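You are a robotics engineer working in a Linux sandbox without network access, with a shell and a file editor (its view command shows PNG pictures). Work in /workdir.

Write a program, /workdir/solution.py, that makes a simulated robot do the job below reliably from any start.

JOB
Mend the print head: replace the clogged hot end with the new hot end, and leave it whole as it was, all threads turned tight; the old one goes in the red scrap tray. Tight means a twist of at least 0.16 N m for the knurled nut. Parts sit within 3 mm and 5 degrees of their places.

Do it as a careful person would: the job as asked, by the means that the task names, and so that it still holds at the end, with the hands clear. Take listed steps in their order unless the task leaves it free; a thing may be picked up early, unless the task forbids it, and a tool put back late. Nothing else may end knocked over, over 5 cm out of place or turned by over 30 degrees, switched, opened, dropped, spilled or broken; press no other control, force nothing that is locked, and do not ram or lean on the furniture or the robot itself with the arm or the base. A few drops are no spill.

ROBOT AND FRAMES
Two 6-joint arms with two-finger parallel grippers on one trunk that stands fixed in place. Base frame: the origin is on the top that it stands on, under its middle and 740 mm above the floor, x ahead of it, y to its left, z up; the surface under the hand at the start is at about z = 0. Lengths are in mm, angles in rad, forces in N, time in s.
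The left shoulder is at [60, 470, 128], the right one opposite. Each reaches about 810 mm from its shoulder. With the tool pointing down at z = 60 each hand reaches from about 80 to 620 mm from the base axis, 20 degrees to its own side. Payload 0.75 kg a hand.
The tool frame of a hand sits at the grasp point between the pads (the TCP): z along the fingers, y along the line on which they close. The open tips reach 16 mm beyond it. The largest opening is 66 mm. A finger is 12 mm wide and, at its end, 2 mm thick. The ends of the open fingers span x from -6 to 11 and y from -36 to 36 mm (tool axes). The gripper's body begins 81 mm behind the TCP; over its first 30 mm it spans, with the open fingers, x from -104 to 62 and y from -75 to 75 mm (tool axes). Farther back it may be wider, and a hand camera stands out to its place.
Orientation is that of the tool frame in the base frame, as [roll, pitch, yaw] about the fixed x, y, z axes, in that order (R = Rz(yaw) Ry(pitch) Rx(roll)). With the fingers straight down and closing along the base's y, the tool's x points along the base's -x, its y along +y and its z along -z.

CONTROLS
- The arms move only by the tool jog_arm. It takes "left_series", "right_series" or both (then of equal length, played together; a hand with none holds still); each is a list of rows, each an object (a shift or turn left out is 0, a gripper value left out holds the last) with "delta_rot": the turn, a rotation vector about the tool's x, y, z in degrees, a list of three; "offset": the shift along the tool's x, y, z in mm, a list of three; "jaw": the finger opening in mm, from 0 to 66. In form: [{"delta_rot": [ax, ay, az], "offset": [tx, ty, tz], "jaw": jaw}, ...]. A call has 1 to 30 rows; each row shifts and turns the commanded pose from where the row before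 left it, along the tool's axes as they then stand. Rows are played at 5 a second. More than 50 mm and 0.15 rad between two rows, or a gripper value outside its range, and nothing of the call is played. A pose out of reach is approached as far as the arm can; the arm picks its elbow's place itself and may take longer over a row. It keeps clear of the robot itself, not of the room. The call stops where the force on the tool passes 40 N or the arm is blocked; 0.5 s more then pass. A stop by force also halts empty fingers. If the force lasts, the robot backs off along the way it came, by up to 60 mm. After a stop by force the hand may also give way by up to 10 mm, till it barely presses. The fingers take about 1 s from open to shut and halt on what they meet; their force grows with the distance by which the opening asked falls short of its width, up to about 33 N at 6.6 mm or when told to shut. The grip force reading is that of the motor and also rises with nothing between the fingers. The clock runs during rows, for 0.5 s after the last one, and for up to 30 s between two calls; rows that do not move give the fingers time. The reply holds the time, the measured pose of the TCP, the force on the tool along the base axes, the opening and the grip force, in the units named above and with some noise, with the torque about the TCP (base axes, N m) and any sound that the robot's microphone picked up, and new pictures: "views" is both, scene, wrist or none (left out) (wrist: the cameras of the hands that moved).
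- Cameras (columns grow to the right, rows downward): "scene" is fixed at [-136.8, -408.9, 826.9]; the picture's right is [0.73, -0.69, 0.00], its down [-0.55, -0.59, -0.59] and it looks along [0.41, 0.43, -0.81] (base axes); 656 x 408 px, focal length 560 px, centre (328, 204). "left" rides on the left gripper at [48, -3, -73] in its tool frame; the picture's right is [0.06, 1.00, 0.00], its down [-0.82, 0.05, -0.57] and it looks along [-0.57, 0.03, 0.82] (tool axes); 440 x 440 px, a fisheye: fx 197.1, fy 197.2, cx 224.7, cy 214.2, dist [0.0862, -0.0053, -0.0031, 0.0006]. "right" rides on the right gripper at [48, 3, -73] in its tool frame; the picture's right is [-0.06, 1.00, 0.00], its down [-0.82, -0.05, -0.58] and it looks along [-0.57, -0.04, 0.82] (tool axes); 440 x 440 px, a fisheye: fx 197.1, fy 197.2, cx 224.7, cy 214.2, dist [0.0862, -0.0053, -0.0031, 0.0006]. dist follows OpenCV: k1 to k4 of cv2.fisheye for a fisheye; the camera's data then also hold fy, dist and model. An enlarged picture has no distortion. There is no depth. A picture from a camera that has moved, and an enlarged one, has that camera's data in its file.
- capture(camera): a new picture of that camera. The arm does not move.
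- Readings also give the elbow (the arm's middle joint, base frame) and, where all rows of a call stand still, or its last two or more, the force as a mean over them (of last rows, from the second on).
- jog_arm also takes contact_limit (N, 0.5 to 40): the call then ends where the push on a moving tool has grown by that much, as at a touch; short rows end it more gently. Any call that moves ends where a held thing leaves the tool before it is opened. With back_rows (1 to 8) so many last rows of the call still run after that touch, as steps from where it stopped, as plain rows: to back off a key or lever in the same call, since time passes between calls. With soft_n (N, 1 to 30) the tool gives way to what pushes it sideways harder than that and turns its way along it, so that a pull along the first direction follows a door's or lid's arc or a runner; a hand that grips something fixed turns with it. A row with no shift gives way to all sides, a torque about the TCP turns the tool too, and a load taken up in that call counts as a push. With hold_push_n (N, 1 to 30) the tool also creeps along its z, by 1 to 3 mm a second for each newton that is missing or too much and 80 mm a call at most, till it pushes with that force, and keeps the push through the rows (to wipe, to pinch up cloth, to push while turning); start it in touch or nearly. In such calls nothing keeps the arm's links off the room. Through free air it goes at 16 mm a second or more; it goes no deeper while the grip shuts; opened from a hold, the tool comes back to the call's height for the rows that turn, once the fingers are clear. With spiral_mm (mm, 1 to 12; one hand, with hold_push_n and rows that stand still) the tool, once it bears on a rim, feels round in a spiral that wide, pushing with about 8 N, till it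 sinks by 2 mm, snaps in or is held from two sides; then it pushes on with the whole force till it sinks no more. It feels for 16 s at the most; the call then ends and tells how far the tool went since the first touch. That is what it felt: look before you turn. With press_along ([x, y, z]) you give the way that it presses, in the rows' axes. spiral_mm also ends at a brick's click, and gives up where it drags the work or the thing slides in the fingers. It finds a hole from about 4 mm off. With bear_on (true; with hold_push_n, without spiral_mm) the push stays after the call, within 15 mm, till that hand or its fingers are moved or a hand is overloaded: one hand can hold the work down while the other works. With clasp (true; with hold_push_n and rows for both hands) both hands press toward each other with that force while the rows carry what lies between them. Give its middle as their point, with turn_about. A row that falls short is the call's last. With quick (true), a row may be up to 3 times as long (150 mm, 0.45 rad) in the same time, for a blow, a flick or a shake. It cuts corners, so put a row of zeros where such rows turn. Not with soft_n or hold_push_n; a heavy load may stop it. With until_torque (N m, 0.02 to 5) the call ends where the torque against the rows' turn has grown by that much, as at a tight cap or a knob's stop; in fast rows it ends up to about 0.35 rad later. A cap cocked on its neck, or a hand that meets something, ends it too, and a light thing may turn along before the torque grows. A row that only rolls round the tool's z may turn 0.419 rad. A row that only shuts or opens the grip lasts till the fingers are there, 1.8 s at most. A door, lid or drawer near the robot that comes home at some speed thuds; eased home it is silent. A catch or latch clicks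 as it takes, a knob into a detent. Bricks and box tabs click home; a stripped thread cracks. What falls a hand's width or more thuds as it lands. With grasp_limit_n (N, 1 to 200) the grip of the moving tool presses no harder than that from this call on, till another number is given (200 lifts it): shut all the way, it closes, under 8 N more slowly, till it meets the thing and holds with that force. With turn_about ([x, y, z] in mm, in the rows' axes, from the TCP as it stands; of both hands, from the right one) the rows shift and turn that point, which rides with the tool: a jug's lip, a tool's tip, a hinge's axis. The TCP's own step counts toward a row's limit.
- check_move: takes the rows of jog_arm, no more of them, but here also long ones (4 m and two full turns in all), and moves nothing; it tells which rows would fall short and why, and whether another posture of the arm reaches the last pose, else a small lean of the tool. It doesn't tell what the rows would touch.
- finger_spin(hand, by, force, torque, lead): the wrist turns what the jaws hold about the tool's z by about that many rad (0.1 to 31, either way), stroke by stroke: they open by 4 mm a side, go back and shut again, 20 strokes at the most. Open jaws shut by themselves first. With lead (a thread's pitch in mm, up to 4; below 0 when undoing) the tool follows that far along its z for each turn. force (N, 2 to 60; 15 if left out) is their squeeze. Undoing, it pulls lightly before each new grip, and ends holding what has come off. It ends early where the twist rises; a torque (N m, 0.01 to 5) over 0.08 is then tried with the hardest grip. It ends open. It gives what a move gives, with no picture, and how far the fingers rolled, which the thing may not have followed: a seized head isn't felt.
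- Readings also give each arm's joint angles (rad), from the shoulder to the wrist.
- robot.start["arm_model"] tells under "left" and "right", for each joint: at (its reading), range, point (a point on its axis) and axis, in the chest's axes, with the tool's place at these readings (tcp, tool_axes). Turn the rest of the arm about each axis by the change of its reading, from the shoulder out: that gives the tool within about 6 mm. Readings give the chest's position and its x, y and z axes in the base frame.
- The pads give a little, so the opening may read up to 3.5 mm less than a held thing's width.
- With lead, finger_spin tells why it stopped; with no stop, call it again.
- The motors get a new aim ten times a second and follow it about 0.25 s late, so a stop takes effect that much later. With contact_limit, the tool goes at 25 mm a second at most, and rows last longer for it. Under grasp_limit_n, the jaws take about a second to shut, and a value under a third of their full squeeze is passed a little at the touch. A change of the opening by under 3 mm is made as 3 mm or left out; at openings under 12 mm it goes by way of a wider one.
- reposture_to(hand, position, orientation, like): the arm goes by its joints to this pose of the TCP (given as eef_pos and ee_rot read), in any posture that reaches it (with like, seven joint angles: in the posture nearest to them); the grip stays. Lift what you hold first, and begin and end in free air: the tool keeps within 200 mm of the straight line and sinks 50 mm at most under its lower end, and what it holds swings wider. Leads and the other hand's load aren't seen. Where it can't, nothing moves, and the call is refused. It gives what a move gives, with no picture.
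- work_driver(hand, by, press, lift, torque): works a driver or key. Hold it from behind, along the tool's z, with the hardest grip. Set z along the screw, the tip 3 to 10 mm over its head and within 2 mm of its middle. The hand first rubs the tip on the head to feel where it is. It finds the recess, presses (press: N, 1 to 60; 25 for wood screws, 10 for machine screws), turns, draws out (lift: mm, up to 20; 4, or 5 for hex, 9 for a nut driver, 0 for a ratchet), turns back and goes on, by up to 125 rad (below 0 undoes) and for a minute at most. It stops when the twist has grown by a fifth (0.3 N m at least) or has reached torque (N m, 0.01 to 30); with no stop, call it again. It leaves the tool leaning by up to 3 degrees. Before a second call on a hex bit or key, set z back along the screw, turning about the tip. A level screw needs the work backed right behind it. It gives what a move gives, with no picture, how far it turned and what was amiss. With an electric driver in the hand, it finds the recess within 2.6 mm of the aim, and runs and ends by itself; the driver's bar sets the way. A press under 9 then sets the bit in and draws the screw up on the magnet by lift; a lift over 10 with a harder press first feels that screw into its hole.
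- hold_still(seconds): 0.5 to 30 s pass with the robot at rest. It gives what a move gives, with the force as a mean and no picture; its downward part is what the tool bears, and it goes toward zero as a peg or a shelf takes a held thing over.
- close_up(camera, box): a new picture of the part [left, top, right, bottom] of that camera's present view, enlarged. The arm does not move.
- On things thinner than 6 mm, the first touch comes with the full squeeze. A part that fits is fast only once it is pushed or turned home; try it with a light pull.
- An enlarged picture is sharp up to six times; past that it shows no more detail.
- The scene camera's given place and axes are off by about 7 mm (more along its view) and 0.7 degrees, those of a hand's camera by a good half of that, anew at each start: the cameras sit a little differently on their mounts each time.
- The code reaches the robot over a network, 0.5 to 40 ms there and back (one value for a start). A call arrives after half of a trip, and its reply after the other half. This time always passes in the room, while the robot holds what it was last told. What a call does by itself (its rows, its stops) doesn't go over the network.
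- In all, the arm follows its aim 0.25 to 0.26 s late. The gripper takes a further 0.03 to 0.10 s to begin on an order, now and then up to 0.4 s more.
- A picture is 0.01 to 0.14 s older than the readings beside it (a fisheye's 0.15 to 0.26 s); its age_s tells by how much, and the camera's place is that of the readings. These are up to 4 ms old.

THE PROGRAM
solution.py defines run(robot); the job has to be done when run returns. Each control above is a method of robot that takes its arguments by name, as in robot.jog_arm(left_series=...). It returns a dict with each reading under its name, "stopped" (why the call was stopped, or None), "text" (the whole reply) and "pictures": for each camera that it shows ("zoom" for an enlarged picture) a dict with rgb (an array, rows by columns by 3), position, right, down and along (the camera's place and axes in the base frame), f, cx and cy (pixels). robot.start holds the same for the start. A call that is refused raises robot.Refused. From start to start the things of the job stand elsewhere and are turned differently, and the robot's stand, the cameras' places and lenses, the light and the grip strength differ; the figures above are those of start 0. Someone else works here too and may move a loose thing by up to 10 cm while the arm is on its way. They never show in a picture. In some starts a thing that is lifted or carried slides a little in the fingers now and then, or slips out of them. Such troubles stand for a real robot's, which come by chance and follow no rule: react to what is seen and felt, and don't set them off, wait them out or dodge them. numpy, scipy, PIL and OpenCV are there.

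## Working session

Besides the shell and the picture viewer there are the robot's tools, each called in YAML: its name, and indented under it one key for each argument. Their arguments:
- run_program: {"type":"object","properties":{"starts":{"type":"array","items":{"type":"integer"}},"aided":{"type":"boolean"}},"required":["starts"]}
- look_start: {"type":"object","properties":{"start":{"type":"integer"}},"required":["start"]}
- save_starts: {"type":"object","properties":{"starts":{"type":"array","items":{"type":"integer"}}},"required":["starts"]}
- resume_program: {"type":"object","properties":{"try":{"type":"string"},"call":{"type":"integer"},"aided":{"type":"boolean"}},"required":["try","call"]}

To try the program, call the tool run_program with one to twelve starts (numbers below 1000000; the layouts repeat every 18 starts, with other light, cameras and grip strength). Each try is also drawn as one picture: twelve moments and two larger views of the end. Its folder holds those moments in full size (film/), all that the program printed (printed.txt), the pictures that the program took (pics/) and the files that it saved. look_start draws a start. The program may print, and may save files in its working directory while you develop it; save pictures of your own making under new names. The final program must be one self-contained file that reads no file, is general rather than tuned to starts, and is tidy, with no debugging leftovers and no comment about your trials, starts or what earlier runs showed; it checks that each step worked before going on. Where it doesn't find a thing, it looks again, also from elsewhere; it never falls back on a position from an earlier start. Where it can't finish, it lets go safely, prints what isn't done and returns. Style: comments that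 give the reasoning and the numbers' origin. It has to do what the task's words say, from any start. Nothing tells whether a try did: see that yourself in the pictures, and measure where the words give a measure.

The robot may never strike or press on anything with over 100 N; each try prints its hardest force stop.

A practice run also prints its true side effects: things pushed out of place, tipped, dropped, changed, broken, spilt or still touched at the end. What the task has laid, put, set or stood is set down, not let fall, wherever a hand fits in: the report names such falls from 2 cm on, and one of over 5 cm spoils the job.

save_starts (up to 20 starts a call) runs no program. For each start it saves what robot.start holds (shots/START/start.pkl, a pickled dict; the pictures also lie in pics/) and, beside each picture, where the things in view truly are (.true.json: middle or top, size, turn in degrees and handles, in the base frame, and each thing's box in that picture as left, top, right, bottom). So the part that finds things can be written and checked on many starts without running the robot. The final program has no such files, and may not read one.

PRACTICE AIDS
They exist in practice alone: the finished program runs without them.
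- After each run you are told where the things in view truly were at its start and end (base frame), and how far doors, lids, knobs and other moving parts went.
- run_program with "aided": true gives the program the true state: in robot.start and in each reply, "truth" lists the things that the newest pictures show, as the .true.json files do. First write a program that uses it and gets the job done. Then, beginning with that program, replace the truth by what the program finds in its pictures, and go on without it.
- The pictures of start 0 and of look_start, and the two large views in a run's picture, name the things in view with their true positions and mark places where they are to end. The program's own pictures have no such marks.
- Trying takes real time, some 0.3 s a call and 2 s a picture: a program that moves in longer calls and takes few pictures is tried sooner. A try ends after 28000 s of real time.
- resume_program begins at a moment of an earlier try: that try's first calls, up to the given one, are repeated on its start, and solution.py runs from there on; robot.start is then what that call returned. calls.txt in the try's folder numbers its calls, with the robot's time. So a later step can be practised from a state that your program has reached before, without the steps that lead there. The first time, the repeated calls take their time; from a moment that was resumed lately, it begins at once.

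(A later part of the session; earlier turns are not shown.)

```bash
cd /workdir && head -5 runs/050_start132/calls.txt; grep -n "print(" solution.py; cat runs/049_start118/printed.txt; for s in 130 131 132 133 134 135 136 137 138 139 140 141; do echo $s $(wc -l < runs/050_start$s/calls.txt) $(grep -ci "stop\|slip\|left the\|thud" runs/050_start$s/calls.txt) $(cmp runs/050_start$s/solution.py solution.py && echo same); done; sed -n 2005,2201p solution.py
```

```text
1 2.0 s jog_arm
2 4.2 s jog_arm
3 4.2 s close_up
4 4.4 s capture
5 7.5 s jog_arm
1543:            print("while backing off:", trouble)
1955:        print("nut tightened to %.2f N m" % max(twists))
2179:                print("trying again:", trouble)
2193:                print("not done: " + "; ".join(name for name, _ in steps[number:]))
2196:            print("the print head is mended")
trying again: the new hot end slipped out of the fingers
nut tightened to 0.24 N m
nut tightened to 0.27 N m
the print head is mended
130 522 0 same
131 578 0 same
132 693 0 same
133 554 0 same
134 609 0 same
135 562 0 same
136 558 0 same
137 622 0 same
138 610 0 same
139 586 0 same
140 542 0 same
141 585 0 same
        raise Trouble("the %s doesn't go into its seat" % thing.name)

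    def inspect(self, thing):
        self.look_at_seat(thing)
        if not self.bench.seated(thing):
            raise Trouble("the %s doesn't sit in its place" % thing.name)

    # -- getting a part into a hand, wherever and however it lies

    def in_tray_places(self, arm, grasp=None):
        """Where a hand can lay the clogged hot end in the tray: lengthwise if it can,
        and a little toward its nozzle, which leaves room for fingers at its neck."""
        old, tray = self.bench.old, self.bench.tray
        places = (old.lying(tray.place @ turn("z", way + end) @ shift(x, y, 4), 0, old.RESTS[0][1])
                  for x, y in ((-7, 0), (0, 0), (-7, 12), (-7, -12)) for way in (0, 15, -15, 30, -30, 45, -45) for end in (0, 180))
        return (place for place in places if self.fits(arm, old, place, grasp))

    def tray_arms(self):
        """The arms that reach into the tray with the hand upright."""
        upright = min(self.bench.old.laying(0), key=lambda g: g.cost)
        return [arm for arm in self.arms.values() if first(self.in_tray_places(arm, upright)) is not None]

    def wanted(self, thing, quarters):
        """The grasps and arms that serve a loose part next: to bring it a quarter
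        turn nearer to the right way up, or else to where it belongs."""
        arms = list(self.arms.values())
        if quarters:
            return thing.laying(quarters - 1), arms
        if thing is self.bench.old:
            return thing.laying(0), self.tray_arms()
        if thing is self.bench.new:
            return thing.TO_SEAT, arms
        seat = self.bench.seat(thing)
        return [g for g in thing.TO_SEAT if thing.ROUND or self.posture(self.right, seat @ g.tool) is not None], [self.right]

    def parking(self, arm, thing, now, quarters, handy, grasp=None):
        """Places where a hand can lay a part so many quarter turns from the right way
        up, turned as little as may be from its pose now. At a handy one, the grasp
        that serves it next has 6 mm of room; only every fifth is tested for that."""
        grip, wanted = thing.grip_for(grasp), handy and self.wanted(thing, quarters)
        for rest in (rest for count, rest in thing.RESTS if count == quarters and slant(rest @ inv(grip)) < 62):
            ways = sorted(range(0, 360, 30), key=lambda way: np.linalg.norm(gap(now, turn("z", way) @ rest)[3:]))
            for spot, way in list(itertools.product(self.bench.free_spots(thing), ways))[::5 if handy else 1]:
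                place = thing.lying(spot, way, rest)
                if self.fits(arm, thing, place, grasp) and (not handy or self.choose(thing, place, *wanted, 6, 12)):
                    yield place

    def put_down(self, arm):
        """Lays the held part on the table, as near the right way up as the grip allows."""
        thing = arm.held
        self.lay(arm, lambda: (place for kind in itertools.product(range(3), (True, False))
                               for place in self.parking(arm, thing, arm.tool @ thing.grip, *kind)))

    def way_round(self, thing):
        """An arm and grasp with which a part that can't be gripped as it is wanted can
        be laid down better: turned toward the right way up, or at least elsewhere."""
        quarters = thing.rest_at(thing.place)[0]
        for spare, after in itertools.product((self.SPARE, 0, self.SQUEEZE), range(max(quarters - 1, 0), 3)):
            choices = [self.choose(thing, thing.place, thing.laying(after), [arm], spare) for arm in self.arms.values()]
            for handy in (True, False):
                able = [arm for arm, grasp in filter(None, choices)
                        if first(self.parking(arm, thing, thing.place, after, handy, grasp)) is not None]
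                if able:
                    return self.choose(thing, thing.place, thing.laying(after), able, spare)
        thing.place, self.failed = None, []
        raise Unreachable("there is no room to grip the %s" % thing.name)

    def get(self, thing):
        """Returns an arm that holds a part as its next step needs it."""
        for _ in range(10):
            if self.holder(thing):
                self.put_down(self.holder(thing))
            self.locate(thing)
            if not self.bench.guided(thing):
                choice = thing.rest_at(thing.place)[0] == 0 and self.choose(thing, thing.place, *self.wanted(thing, 0))
            elif thing in self.bench.nuts:
                return self.unscrew(thing)
            else:
                choice = self.right, thing.FROM_SEAT
            if not choice:
                self.pick(thing, *self.way_round(thing))
            elif self.pick(thing, *choice):
                return choice[0]
        raise Trouble("the %s can't be gripped" % thing.name)

    # -- the steps; each can be taken up again from wherever it broke off

    def put_aside(self, thing):
        self.put_down(self.holder(thing) or self.get(thing))

    def take_off_nut(self, nut):
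        """The best place for the extruder, which needs far more room, is kept free."""
        bench, extruder = self.bench, self.bench.extruder
        bench.kept = []
        place = first(self.parking(self.right, extruder, bench.head, 0, False, extruder.FROM_SEAT))
        bench.kept = [] if place is None else [([rod("grey", 56, (0, 40))], place)]
        self.put_aside(nut)
        bench.kept = []

    def in_tray(self):
        bench = self.bench
        if bench.old.place is None:
            return False
        inside = apply(inv(bench.tray.place) @ bench.old.place, bench.old.points)
        return bool(np.all(np.abs(inside[:, :2]) < (66, 51)) and inside[:, 2].min() < 12)

    def scrap_old(self):
        bench, old = self.bench, self.bench.old
        self.locate(bench.tray)
        self.locate(old)
        if not self.in_tray():
            arm = self.holder(old)
            if arm is None or first(self.in_tray_places(arm)) is None:
                if not self.tray_arms():
                    raise Unreachable("no hand gets into the scrap tray")
                arm = self.get(old)
            self.lay(arm, lambda: self.in_tray_places(arm), bench.tray)
        if not self.in_tray():
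            raise Trouble("the clogged hot end is not in the tray")

    def fit_hot_end(self):
        bench, new = self.bench, self.bench.new
        self.locate(new)
        if not bench.seated(new):
            arm = self.get(new)
            self.check_grip(arm)
            # The hand comes from its own side, with that stud between its fingers.
            seat = bench.seat(new) @ turn("z", 90 if arm is self.right else -90)
            self.travel(arm, self.hold_over(arm, seat @ shift(-80), 42), speed=120)
            bench.sight_head(arm)
            self.check_grip(arm)
            # The nozzle meets the deck at a height of 59, the fins at 30.
            self.insert(arm, seat, 75, 33, (0, 0, -30))
        self.inspect(new)

    def fit_extruder(self):
        extruder = self.bench.extruder
        self.locate(extruder)
        if not self.bench.seated(extruder):
            # It meets the studs at a height of 40, the hot end's neck at 17.
            self.insert(self.get(extruder), self.bench.seat(extruder), 56, 43, (0, 0, 0))
        self.inspect(extruder)

    def fit_nut(self, nut):
        self.locate(nut)
        if not (nut.started and self.bench.guided(nut)):
            self.start_nut(nut)
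        self.run_down(nut)
        self.tighten(nut)

    def check_all(self):
        for thing in [self.bench.extruder] + self.bench.nuts:
            self.inspect(thing)

    def steps(self):
        nuts = self.bench.nuts
        return [("find the parts", self.survey),
                ("take off the first nut", lambda: self.take_off_nut(nuts[0])),
                ("take off the second nut", lambda: self.take_off_nut(nuts[1])),
                ("take off the extruder", lambda: self.put_aside(self.bench.extruder)),
                ("put the clogged hot end in the tray", self.scrap_old),
                ("fit the new hot end", self.fit_hot_end),
                ("put the extruder back", self.fit_extruder),
                ("screw on the first nut", lambda: self.fit_nut(nuts[0])),
                ("screw on the second nut", lambda: self.fit_nut(nuts[1])),
                ("check the print head", self.check_all)]

    def attempt(self, step):
        self.failed = []
        for _ in range(6):
            try:
                step()
                return True
            except Trouble as trouble:
                print("trying again:", trouble)
                self.back_off()
        return False

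    def leave(self):
        """Sets down what a hand still holds and takes both off the work."""
        for arm in self.arms.values():
            self.attempt(lambda: arm.held and self.put_down(arm))
        self.attempt(lambda: self.working and self.rest(self.working))

    def work(self):
        steps = self.steps()
        for number, (_, step) in enumerate(steps):
            if not self.attempt(step):
                print("not done: " + "; ".join(name for name, _ in steps[number:]))
                break
        else:
            print("the print head is mended")
        self.leave()


def run(robot):
    Job(robot).work()
```

View /workdir/runs/050_start132/film.png

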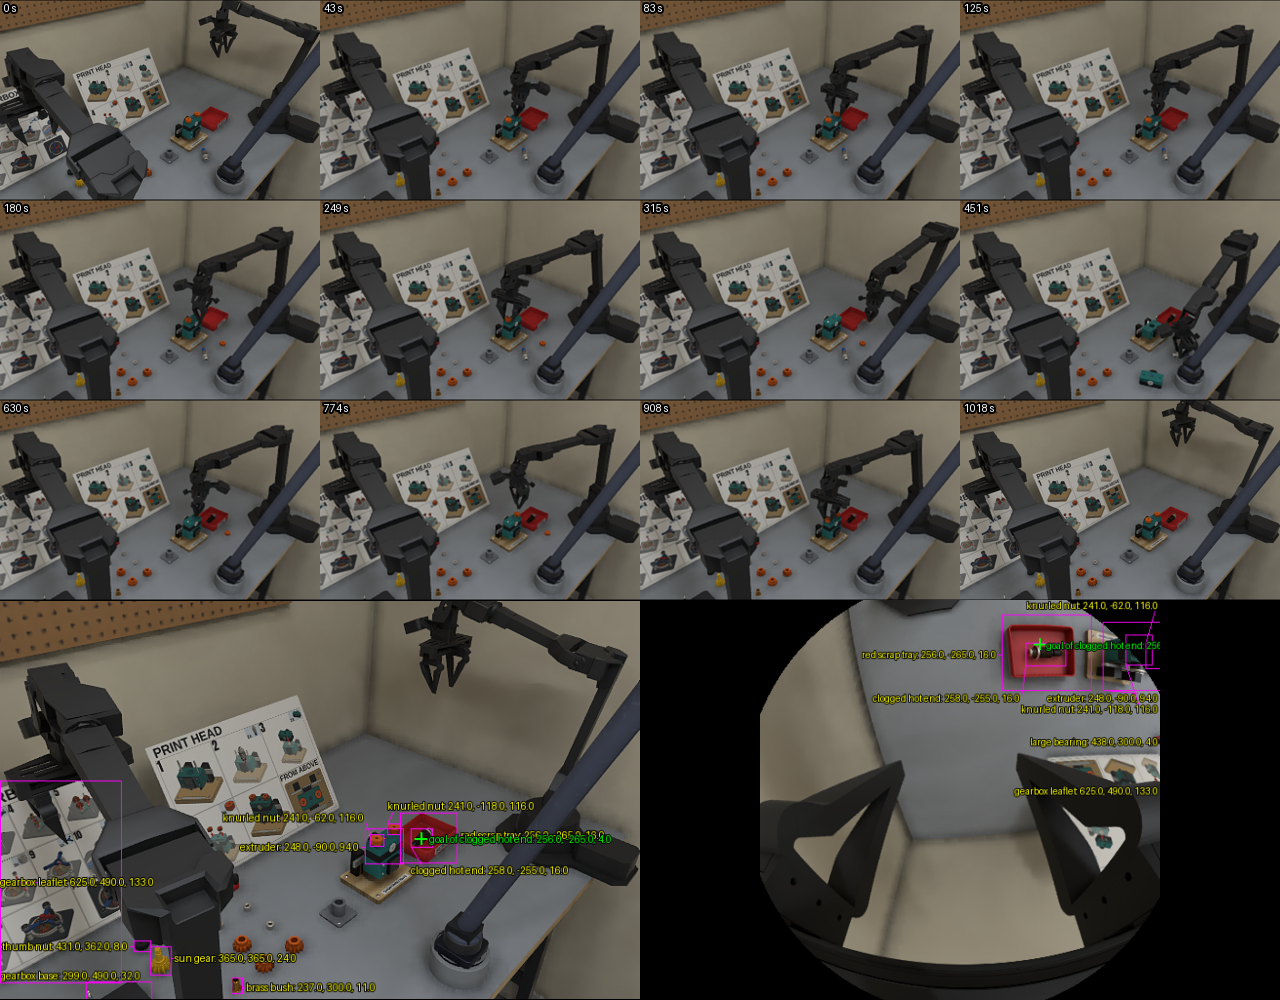

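run_program:
  starts: [142,143,144,145,146,147]
  aided: false

```text
start 142: the program ran to its end; ended at 1011 s after 600 calls; force stops 0; side effects: none; picture: runs/051_start142/film.png
truly, at the start (base frame, mm): new hot end middle [320.0, -92.0, 17.0], turned -89.0 degrees; extruder middle [248.0, -90.0, 94.0], turned -90.0 degrees; knurled nut middle [241.0, -62.0, 116.0], turned -90.0 degrees; knurled nut middle [241.0, -118.0, 116.0], turned -90.0 degrees; scrap top [256.0, -265.0, 4.0], turned -87.0 degrees; sun gear middle [365.0, 365.0, 24.0], turned -72.0 degrees; gearbox base middle [299.0, 490.0, 32.0], turned -90.0 degrees; thumb nut middle [430.0, 362.0, 8.0], turned -90.0 degrees; gearbox leaflet middle [625.0, 490.0, 133.0], turned -90.0 degrees; red scrap tray middle [256.0, -265.0, 16.0], turned -87.0 degrees; print head leaflet middle [469.0, -189.0, 133.0], turned -93.0 degrees; brass bush middle [304.0, 361.0, 11.0], turned -76.0 degrees; thumb nut middle [366.0, 300.0, 8.0], turned -90.0 degrees; large bearing middle [438.0, 300.0, 4.0], turned -83.0 degrees; brass bush middle [303.0, 300.0, 11.0], turned -109.0 degrees; large bearing middle [235.0, 365.0, 4.0], turned -97.0 degrees
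truly, at the end (base frame, mm): new hot end middle [241.0, -90.0, 55.0], turned -11.0 degrees; extruder middle [248.0, -90.0, 94.0], turned -90.0 degrees; knurled nut middle [241.0, -62.0, 116.0], turned 115.0 degrees; knurled nut middle [241.0, -118.0, 116.0], turned 106.0 degrees; clogged hot end middle [251.0, -256.0, 16.0], turned 169.0 degrees; scrap top [256.0, -265.0, 4.0], turned -87.0 degrees; sun gear middle [365.0, 365.0, 24.0], turned -72.0 degrees; gearbox base middle [299.0, 490.0, 32.0], turned -90.0 degrees; thumb nut middle [430.0, 362.0, 8.0], turned -90.0 degrees; print head leaflet middle [469.0, -189.0, 133.0], turned -93.0 degrees; thumb nut middle [366.0, 300.0, 8.0], turned -90.0 degrees; brass bush middle [303.0, 300.0, 11.0], turned -109.0 degrees; large bearing middle [438.0, 300.0, 4.0], turned -83.0 degrees; gearbox leaflet middle [625.0, 490.0, 133.0], turned -90.0 degrees; red scrap tray middle [256.0, -265.0, 16.0], turned -87.0 degrees; spacer middle [371.0, 234.0, 6.0], turned -92.0 degrees
nut tightened to 0.25 N m
nut tightened to 0.25 N m
the print head is mended

start 143: the program ran to its end; ended at 924 s after 612 calls; force stops 0; side effects: none; picture: runs/051_start143/film.png
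truly, at the start (base frame, mm): new hot end middle [130.0, -18.0, 12.0], turned -41.0 degrees; extruder middle [248.0, -40.0, 94.0], turned -90.0 degrees; knurled nut middle [241.0, -12.0, 116.0], turned -90.0 degrees; knurled nut middle [241.0, -68.0, 116.0], turned -90.0 degrees; scrap top [256.0, -215.0, 4.0], turned -87.0 degrees; print head leaflet middle [436.0, -155.0, 133.0], turned -86.0 degrees; spacer middle [303.0, 217.0, 6.0], turned -99.0 degrees; planet gear middle [234.0, 221.0, 11.0], turned -73.0 degrees; red scrap tray middle [256.0, -215.0, 16.0], turned -87.0 degrees; spacer middle [372.0, 217.0, 6.0], turned -101.0 degrees; crank middle [438.0, 209.0, 16.0], turned -82.0 degrees; planet gear middle [302.0, 286.0, 11.0], turned -77.0 degrees; planet gear middle [239.0, 287.0, 11.0], turned -115.0 degrees; spacer middle [371.0, 284.0, 6.0], turned -92.0 degrees; thumb nut middle [437.0, 280.0, 8.0], turned -90.0 degrees; brass bush middle [303.0, 350.0, 11.0], turned -109.0 degrees
truly, at the end (base frame, mm): new hot end middle [241.0, -40.0, 55.0], turned -164.0 degrees; extruder middle [248.0, -40.0, 94.0], turned -90.0 degrees; knurled nut middle [241.0, -12.0, 116.0], turned 93.0 degrees; knurled nut middle [241.0, -68.0, 116.0], turned 99.0 degrees; clogged hot end middle [253.0, -205.0, 16.0], turned 157.0 degrees; scrap top [256.0, -215.0, 4.0], turned -87.0 degrees; sun gear middle [365.0, 415.0, 24.0], turned -72.0 degrees; brass bush middle [305.0, 411.0, 11.0], turned -76.0 degrees; thumb nut middle [431.0, 412.0, 8.0], turned -90.0 degrees; brass bush middle [303.0, 350.0, 11.0], turned -109.0 degrees; large bearing middle [438.0, 350.0, 4.0], turned -83.0 degrees; gearbox base middle [299.0, 540.0, 32.0], turned -90.0 degrees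; large bearing middle [235.0, 415.0, 4.0], turned -97.0 degrees; print head leaflet middle [436.0, -155.0, 133.0], turned -86.0 degrees; brass bush middle [237.0, 350.0, 11.0], turned -109.0 degrees; spacer middle [371.0, 284.0, 6.0], turned -92.0 degrees
nut tightened to 0.20 N m
nut tightened to 0.25 N m
the print head is mended

start 144: the program ran to its end; ended at 812 s after 513 calls; force stops 0; side effects: none; picture: runs/051_start144/film.png
truly, at the start (base frame, mm): new hot end middle [278.0, 55.0, 12.0], turned 71.0 degrees; extruder middle [198.0, -40.0, 94.0], turned -90.0 degrees; knurled nut middle [191.0, -12.0, 116.0], turned -90.0 degrees; knurled nut middle [191.0, -68.0, 116.0], turned -90.0 degrees; scrap top [206.0, -215.0, 4.0], turned -87.0 degrees; print head leaflet middle [499.0, -132.0, 133.0], turned -99.0 degrees; red scrap tray middle [206.0, -215.0, 16.0], turned -87.0 degrees; spacer middle [322.0, 217.0, 6.0], turned -101.0 degrees; spacer middle [253.0, 217.0, 6.0], turned -99.0 degrees; crank middle [388.0, 209.0, 16.0], turned -82.0 degrees; planet gear middle [184.0, 221.0, 11.0], turned -73.0 degrees; planet gear middle [252.0, 286.0, 11.0], turned -77.0 degrees; spacer middle [321.0, 284.0, 6.0], turned -92.0 degrees; thumb nut middle [387.0, 280.0, 8.0], turned -90.0 degrees; planet gear middle [189.0, 287.0, 11.0], turned -115.0 degrees; brass bush middle [253.0, 350.0, 11.0], turned -109.0 degrees
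truly, at the end (base frame, mm): new hot end middle [191.0, -40.0, 55.0], turned -3.0 degrees; extruder middle [198.0, -40.0, 94.0], turned -90.0 degrees; knurled nut middle [191.0, -12.0, 116.0], turned 90.0 degrees; knurled nut middle [191.0, -68.0, 116.0], turned 91.0 degrees; clogged hot end middle [210.0, -203.0, 16.0], turned 28.0 degrees; scrap top [206.0, -214.0, 4.0], turned -87.0 degrees; gearbox leaflet middle [575.0, 540.0, 133.0], turned -90.0 degrees; large bearing middle [388.0, 350.0, 4.0], turned -83.0 degrees; thumb nut middle [387.0, 280.0, 8.0], turned -90.0 degrees; spacer middle [321.0, 284.0, 6.0], turned -92.0 degrees; planet gear middle [252.0, 286.0, 11.0], turned -77.0 degrees; crank middle [388.0, 209.0, 16.0], turned -82.0 degrees; spacer middle [322.0, 217.0, 6.0], turned -101.0 degrees; print head leaflet middle [499.0, -132.0, 133.0], turned -99.0 degrees; spacer middle [253.0, 217.0, 6.0], turned -99.0 degrees; red scrap tray middle [206.0, -214.0, 16.0], turned -87.0 degrees
nut tightened to 0.30 N m
nut tightened to 0.26 N m
the print head is mended

start 145: the program ran to its end; ended at 921 s after 595 calls; force stops 0; side effects: none; picture: runs/051_start145/film.png
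truly, at the start (base frame, mm): new hot end middle [260.0, 49.0, 12.0], turned 128.0 degrees; extruder middle [248.0, -40.0, 94.0], turned -90.0 degrees; knurled nut middle [241.0, -12.0, 116.0], turned -90.0 degrees; knurled nut middle [241.0, -68.0, 116.0], turned -90.0 degrees; scrap top [256.0, -215.0, 4.0], turned -87.0 degrees; red scrap tray middle [256.0, -215.0, 16.0], turned -87.0 degrees; spacer middle [303.0, 218.0, 6.0], turned -99.0 degrees; planet gear middle [234.0, 221.0, 11.0], turned -72.0 degrees; spacer middle [372.0, 217.0, 6.0], turned -101.0 degrees; crank middle [438.0, 209.0, 16.0], turned -82.0 degrees; print head leaflet middle [566.0, -91.0, 133.0], turned -103.0 degrees; planet gear middle [302.0, 286.0, 11.0], turned -77.0 degrees; planet gear middle [239.0, 287.0, 11.0], turned -115.0 degrees; spacer middle [371.0, 284.0, 6.0], turned -92.0 degrees; thumb nut middle [437.0, 280.0, 8.0], turned -90.0 degrees; brass bush middle [303.0, 350.0, 11.0], turned -109.0 degrees
truly, at the end (base frame, mm): new hot end middle [241.0, -40.0, 55.0], turned -149.0 degrees; extruder middle [248.0, -40.0, 94.0], turned -90.0 degrees; knurled nut middle [241.0, -12.0, 116.0], turned 85.0 degrees; knurled nut middle [241.0, -68.0, 116.0], turned 87.0 degrees; clogged hot end middle [256.0, -208.0, 16.0], turned 35.0 degrees; scrap top [256.0, -215.0, 4.0], turned -87.0 degrees; sun gear middle [365.0, 415.0, 24.0], turned -72.0 degrees; thumb nut middle [430.0, 412.0, 8.0], turned -90.0 degrees; thumb nut middle [366.0, 350.0, 8.0], turned -90.0 degrees; large bearing middle [438.0, 350.0, 4.0], turned -83.0 degrees; brass bush middle [304.0, 411.0, 11.0], turned -76.0 degrees; brass bush middle [303.0, 350.0, 11.0], turned -109.0 degrees; thumb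 nut middle [437.0, 280.0, 8.0], turned -90.0 degrees; gearbox leaflet middle [624.0, 540.0, 133.0], turned -90.0 degrees; spacer middle [371.0, 284.0, 6.0], turned -92.0 degrees; gearbox base middle [299.0, 540.0, 32.0], turned -90.0 degrees
nut tightened to 0.21 N m
nut tightened to 0.26 N m
the print head is mended

start 146: the program ran to its end; ended at 809 s after 509 calls; force stops 0; side effects: none; picture: runs/051_start146/film.png
truly, at the start (base frame, mm): new hot end middle [117.0, 96.0, 12.0], turned -8.0 degrees; extruder middle [248.0, -40.0, 94.0], turned -90.0 degrees; knurled nut middle [241.0, -12.0, 116.0], turned -90.0 degrees; knurled nut middle [241.0, -68.0, 116.0], turned -90.0 degrees; scrap top [256.0, -215.0, 4.0], turned -87.0 degrees; print head leaflet middle [501.0, -161.0, 133.0], turned -102.0 degrees; red scrap tray middle [256.0, -215.0, 16.0], turned -87.0 degrees; spacer middle [303.0, 217.0, 6.0], turned -99.0 degrees; planet gear middle [234.0, 221.0, 11.0], turned -73.0 degrees; spacer middle [372.0, 217.0, 6.0], turned -101.0 degrees; crank middle [438.0, 209.0, 16.0], turned -82.0 degrees; planet gear middle [302.0, 286.0, 11.0], turned -77.0 degrees; planet gear middle [239.0, 287.0, 11.0], turned -115.0 degrees; spacer middle [371.0, 284.0, 6.0], turned -92.0 degrees; thumb nut middle [437.0, 280.0, 8.0], turned -90.0 degrees; brass bush middle [303.0, 350.0, 11.0], turned -109.0 degrees
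truly, at the end (base frame, mm): new hot end middle [241.0, -40.0, 55.0], turned 18.0 degrees; extruder middle [248.0, -40.0, 94.0], turned -90.0 degrees; knurled nut middle [241.0, -12.0, 116.0], turned -147.0 degrees; knurled nut middle [241.0, -68.0, 116.0], turned 94.0 degrees; clogged hot end middle [253.0, -207.0, 16.0], turned 169.0 degrees; scrap top [256.0, -215.0, 4.0], turned -87.0 degrees; sun gear middle [365.0, 415.0, 24.0], turned -72.0 degrees; brass bush middle [305.0, 411.0, 11.0], turned -76.0 degrees; thumb nut middle [431.0, 412.0, 8.0], turned -90.0 degrees; thumb nut middle [366.0, 350.0, 8.0], turned -90.0 degrees; brass bush middle [303.0, 350.0, 11.0], turned -109.0 degrees; large bearing middle [438.0, 350.0, 4.0], turned -83.0 degrees; gearbox base middle [299.0, 540.0, 32.0], turned -90.0 degrees; large bearing middle [235.0, 415.0, 4.0], turned -97.0 degrees; brass bush middle [237.0, 350.0, 11.0], turned -109.0 degrees; spacer middle [371.0, 284.0, 6.0], turned -92.0 degrees
nut tightened to 0.23 N m
nut tightened to 0.28 N m
the print head is mended

start 147: the program ran to its end; ended at 864 s after 556 calls; force stops 0; side effects: none; picture: runs/051_start147/film.png
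truly, at the start (base frame, mm): new hot end middle [286.0, 130.0, 12.0], turned 145.0 degrees; extruder middle [248.0, -40.0, 94.0], turned -90.0 degrees; knurled nut middle [241.0, -12.0, 116.0], turned -90.0 degrees; knurled nut middle [241.0, -68.0, 116.0], turned -90.0 degrees; scrap top [256.0, -215.0, 4.0], turned -87.0 degrees; red scrap tray middle [256.0, -215.0, 16.0], turned -87.0 degrees; print head leaflet middle [460.0, -51.0, 133.0], turned -92.0 degrees; spacer middle [303.0, 217.0, 6.0], turned -99.0 degrees; planet gear middle [234.0, 221.0, 11.0], turned -73.0 degrees; spacer middle [372.0, 217.0, 6.0], turned -101.0 degrees; crank middle [438.0, 209.0, 16.0], turned -82.0 degrees; planet gear middle [302.0, 286.0, 11.0], turned -77.0 degrees; planet gear middle [239.0, 287.0, 11.0], turned -115.0 degrees; spacer middle [371.0, 284.0, 6.0], turned -92.0 degrees; thumb nut middle [437.0, 280.0, 8.0], turned -90.0 degrees; brass bush middle [303.0, 350.0, 11.0], turned -109.0 degrees
truly, at the end (base frame, mm): new hot end middle [241.0, -40.0, 55.0], turned 8.0 degrees; extruder middle [248.0, -40.0, 94.0], turned -90.0 degrees; knurled nut middle [241.0, -12.0, 116.0], turned 89.0 degrees; knurled nut middle [241.0, -68.0, 116.0], turned 104.0 degrees; clogged hot end middle [255.0, -207.0, 16.0], turned 151.0 degrees; scrap top [256.0, -215.0, 4.0], turned -87.0 degrees; sun gear middle [365.0, 415.0, 24.0], turned -72.0 degrees; brass bush middle [305.0, 411.0, 11.0], turned -76.0 degrees; thumb nut middle [366.0, 350.0, 8.0], turned -90.0 degrees; thumb nut middle [431.0, 412.0, 8.0], turned -90.0 degrees; brass bush middle [303.0, 350.0, 11.0], turned -109.0 degrees; gearbox base middle [299.0, 540.0, 32.0], turned -90.0 degrees; large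 bearing middle [235.0, 415.0, 4.0], turned -97.0 degrees; large bearing middle [438.0, 350.0, 4.0], turned -83.0 degrees; brass bush middle [237.0, 350.0, 11.0], turned -109.0 degrees; planet gear middle [302.0, 286.0, 11.0], turned -77.0 degrees
nut tightened to 0.25 N m
nut tightened to 0.31 N m
the print head is mended
```

View /workdir/runs/051_start142/film.png

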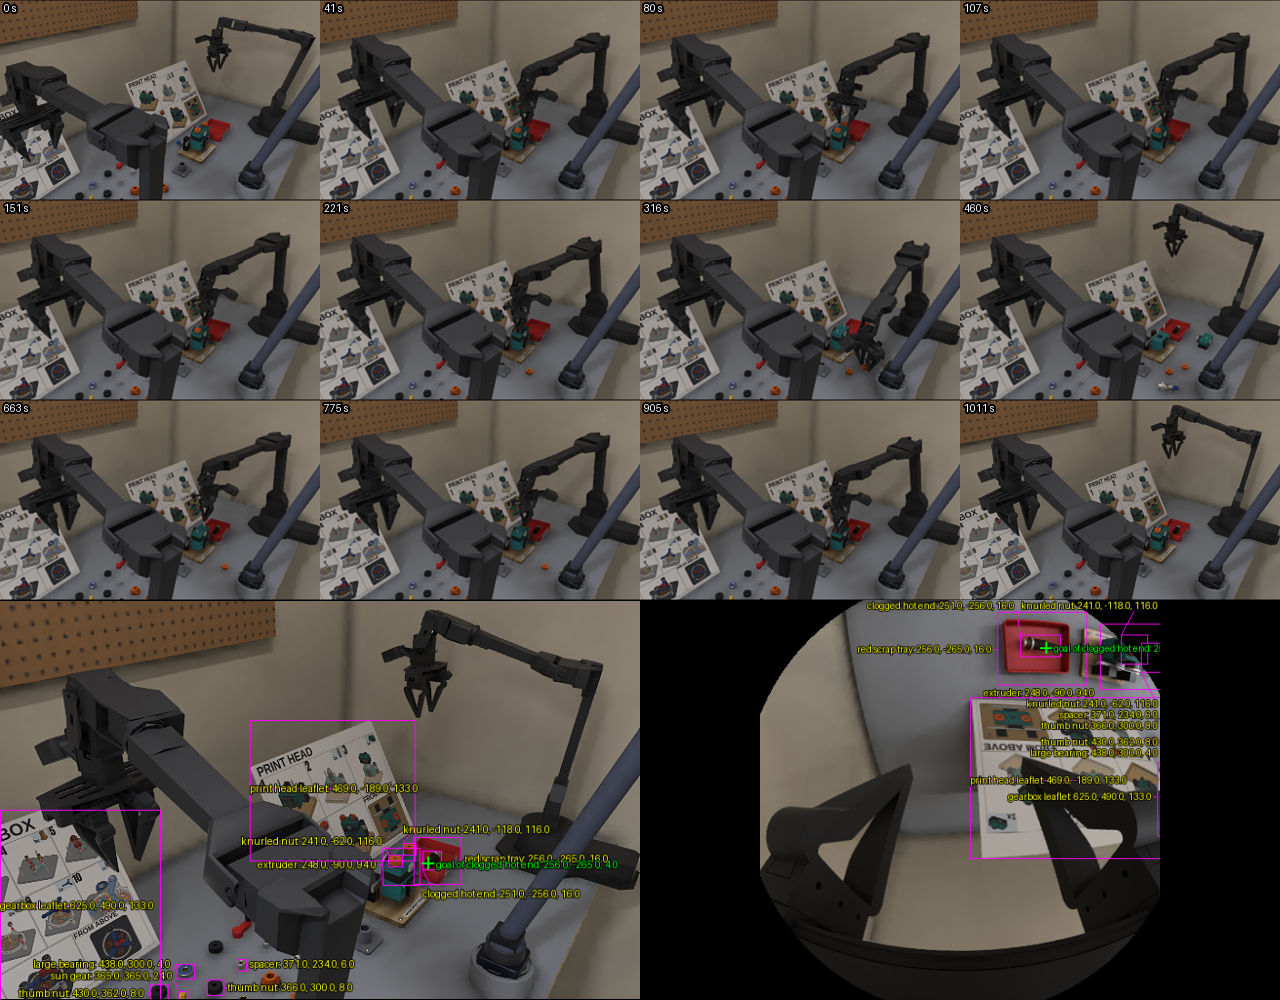

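```bash
cd /workdir; cmp runs/051_start142/solution.py solution.py && echo "same file as tried"; grep -nE "open\(|pickle|truth|\.json|log\(|checkpoint|import os|np\.load|imread|imwrite" solution.py; grep -c "trying again" runs/05[01]_start*/printed.txt | grep -v ":0"; cat runs/05[01]_start*/printed.txt | grep tight | awk '{print $4}' | sort | sed -n '1p;$p'; pkill -f "v/mem.txt"
```

```text
same file as tried
273:    r, g, b = np.moveaxis(np.log(np.asarray(rgb, np.float32) + 12), -1, 0)
0.20
0.37
```

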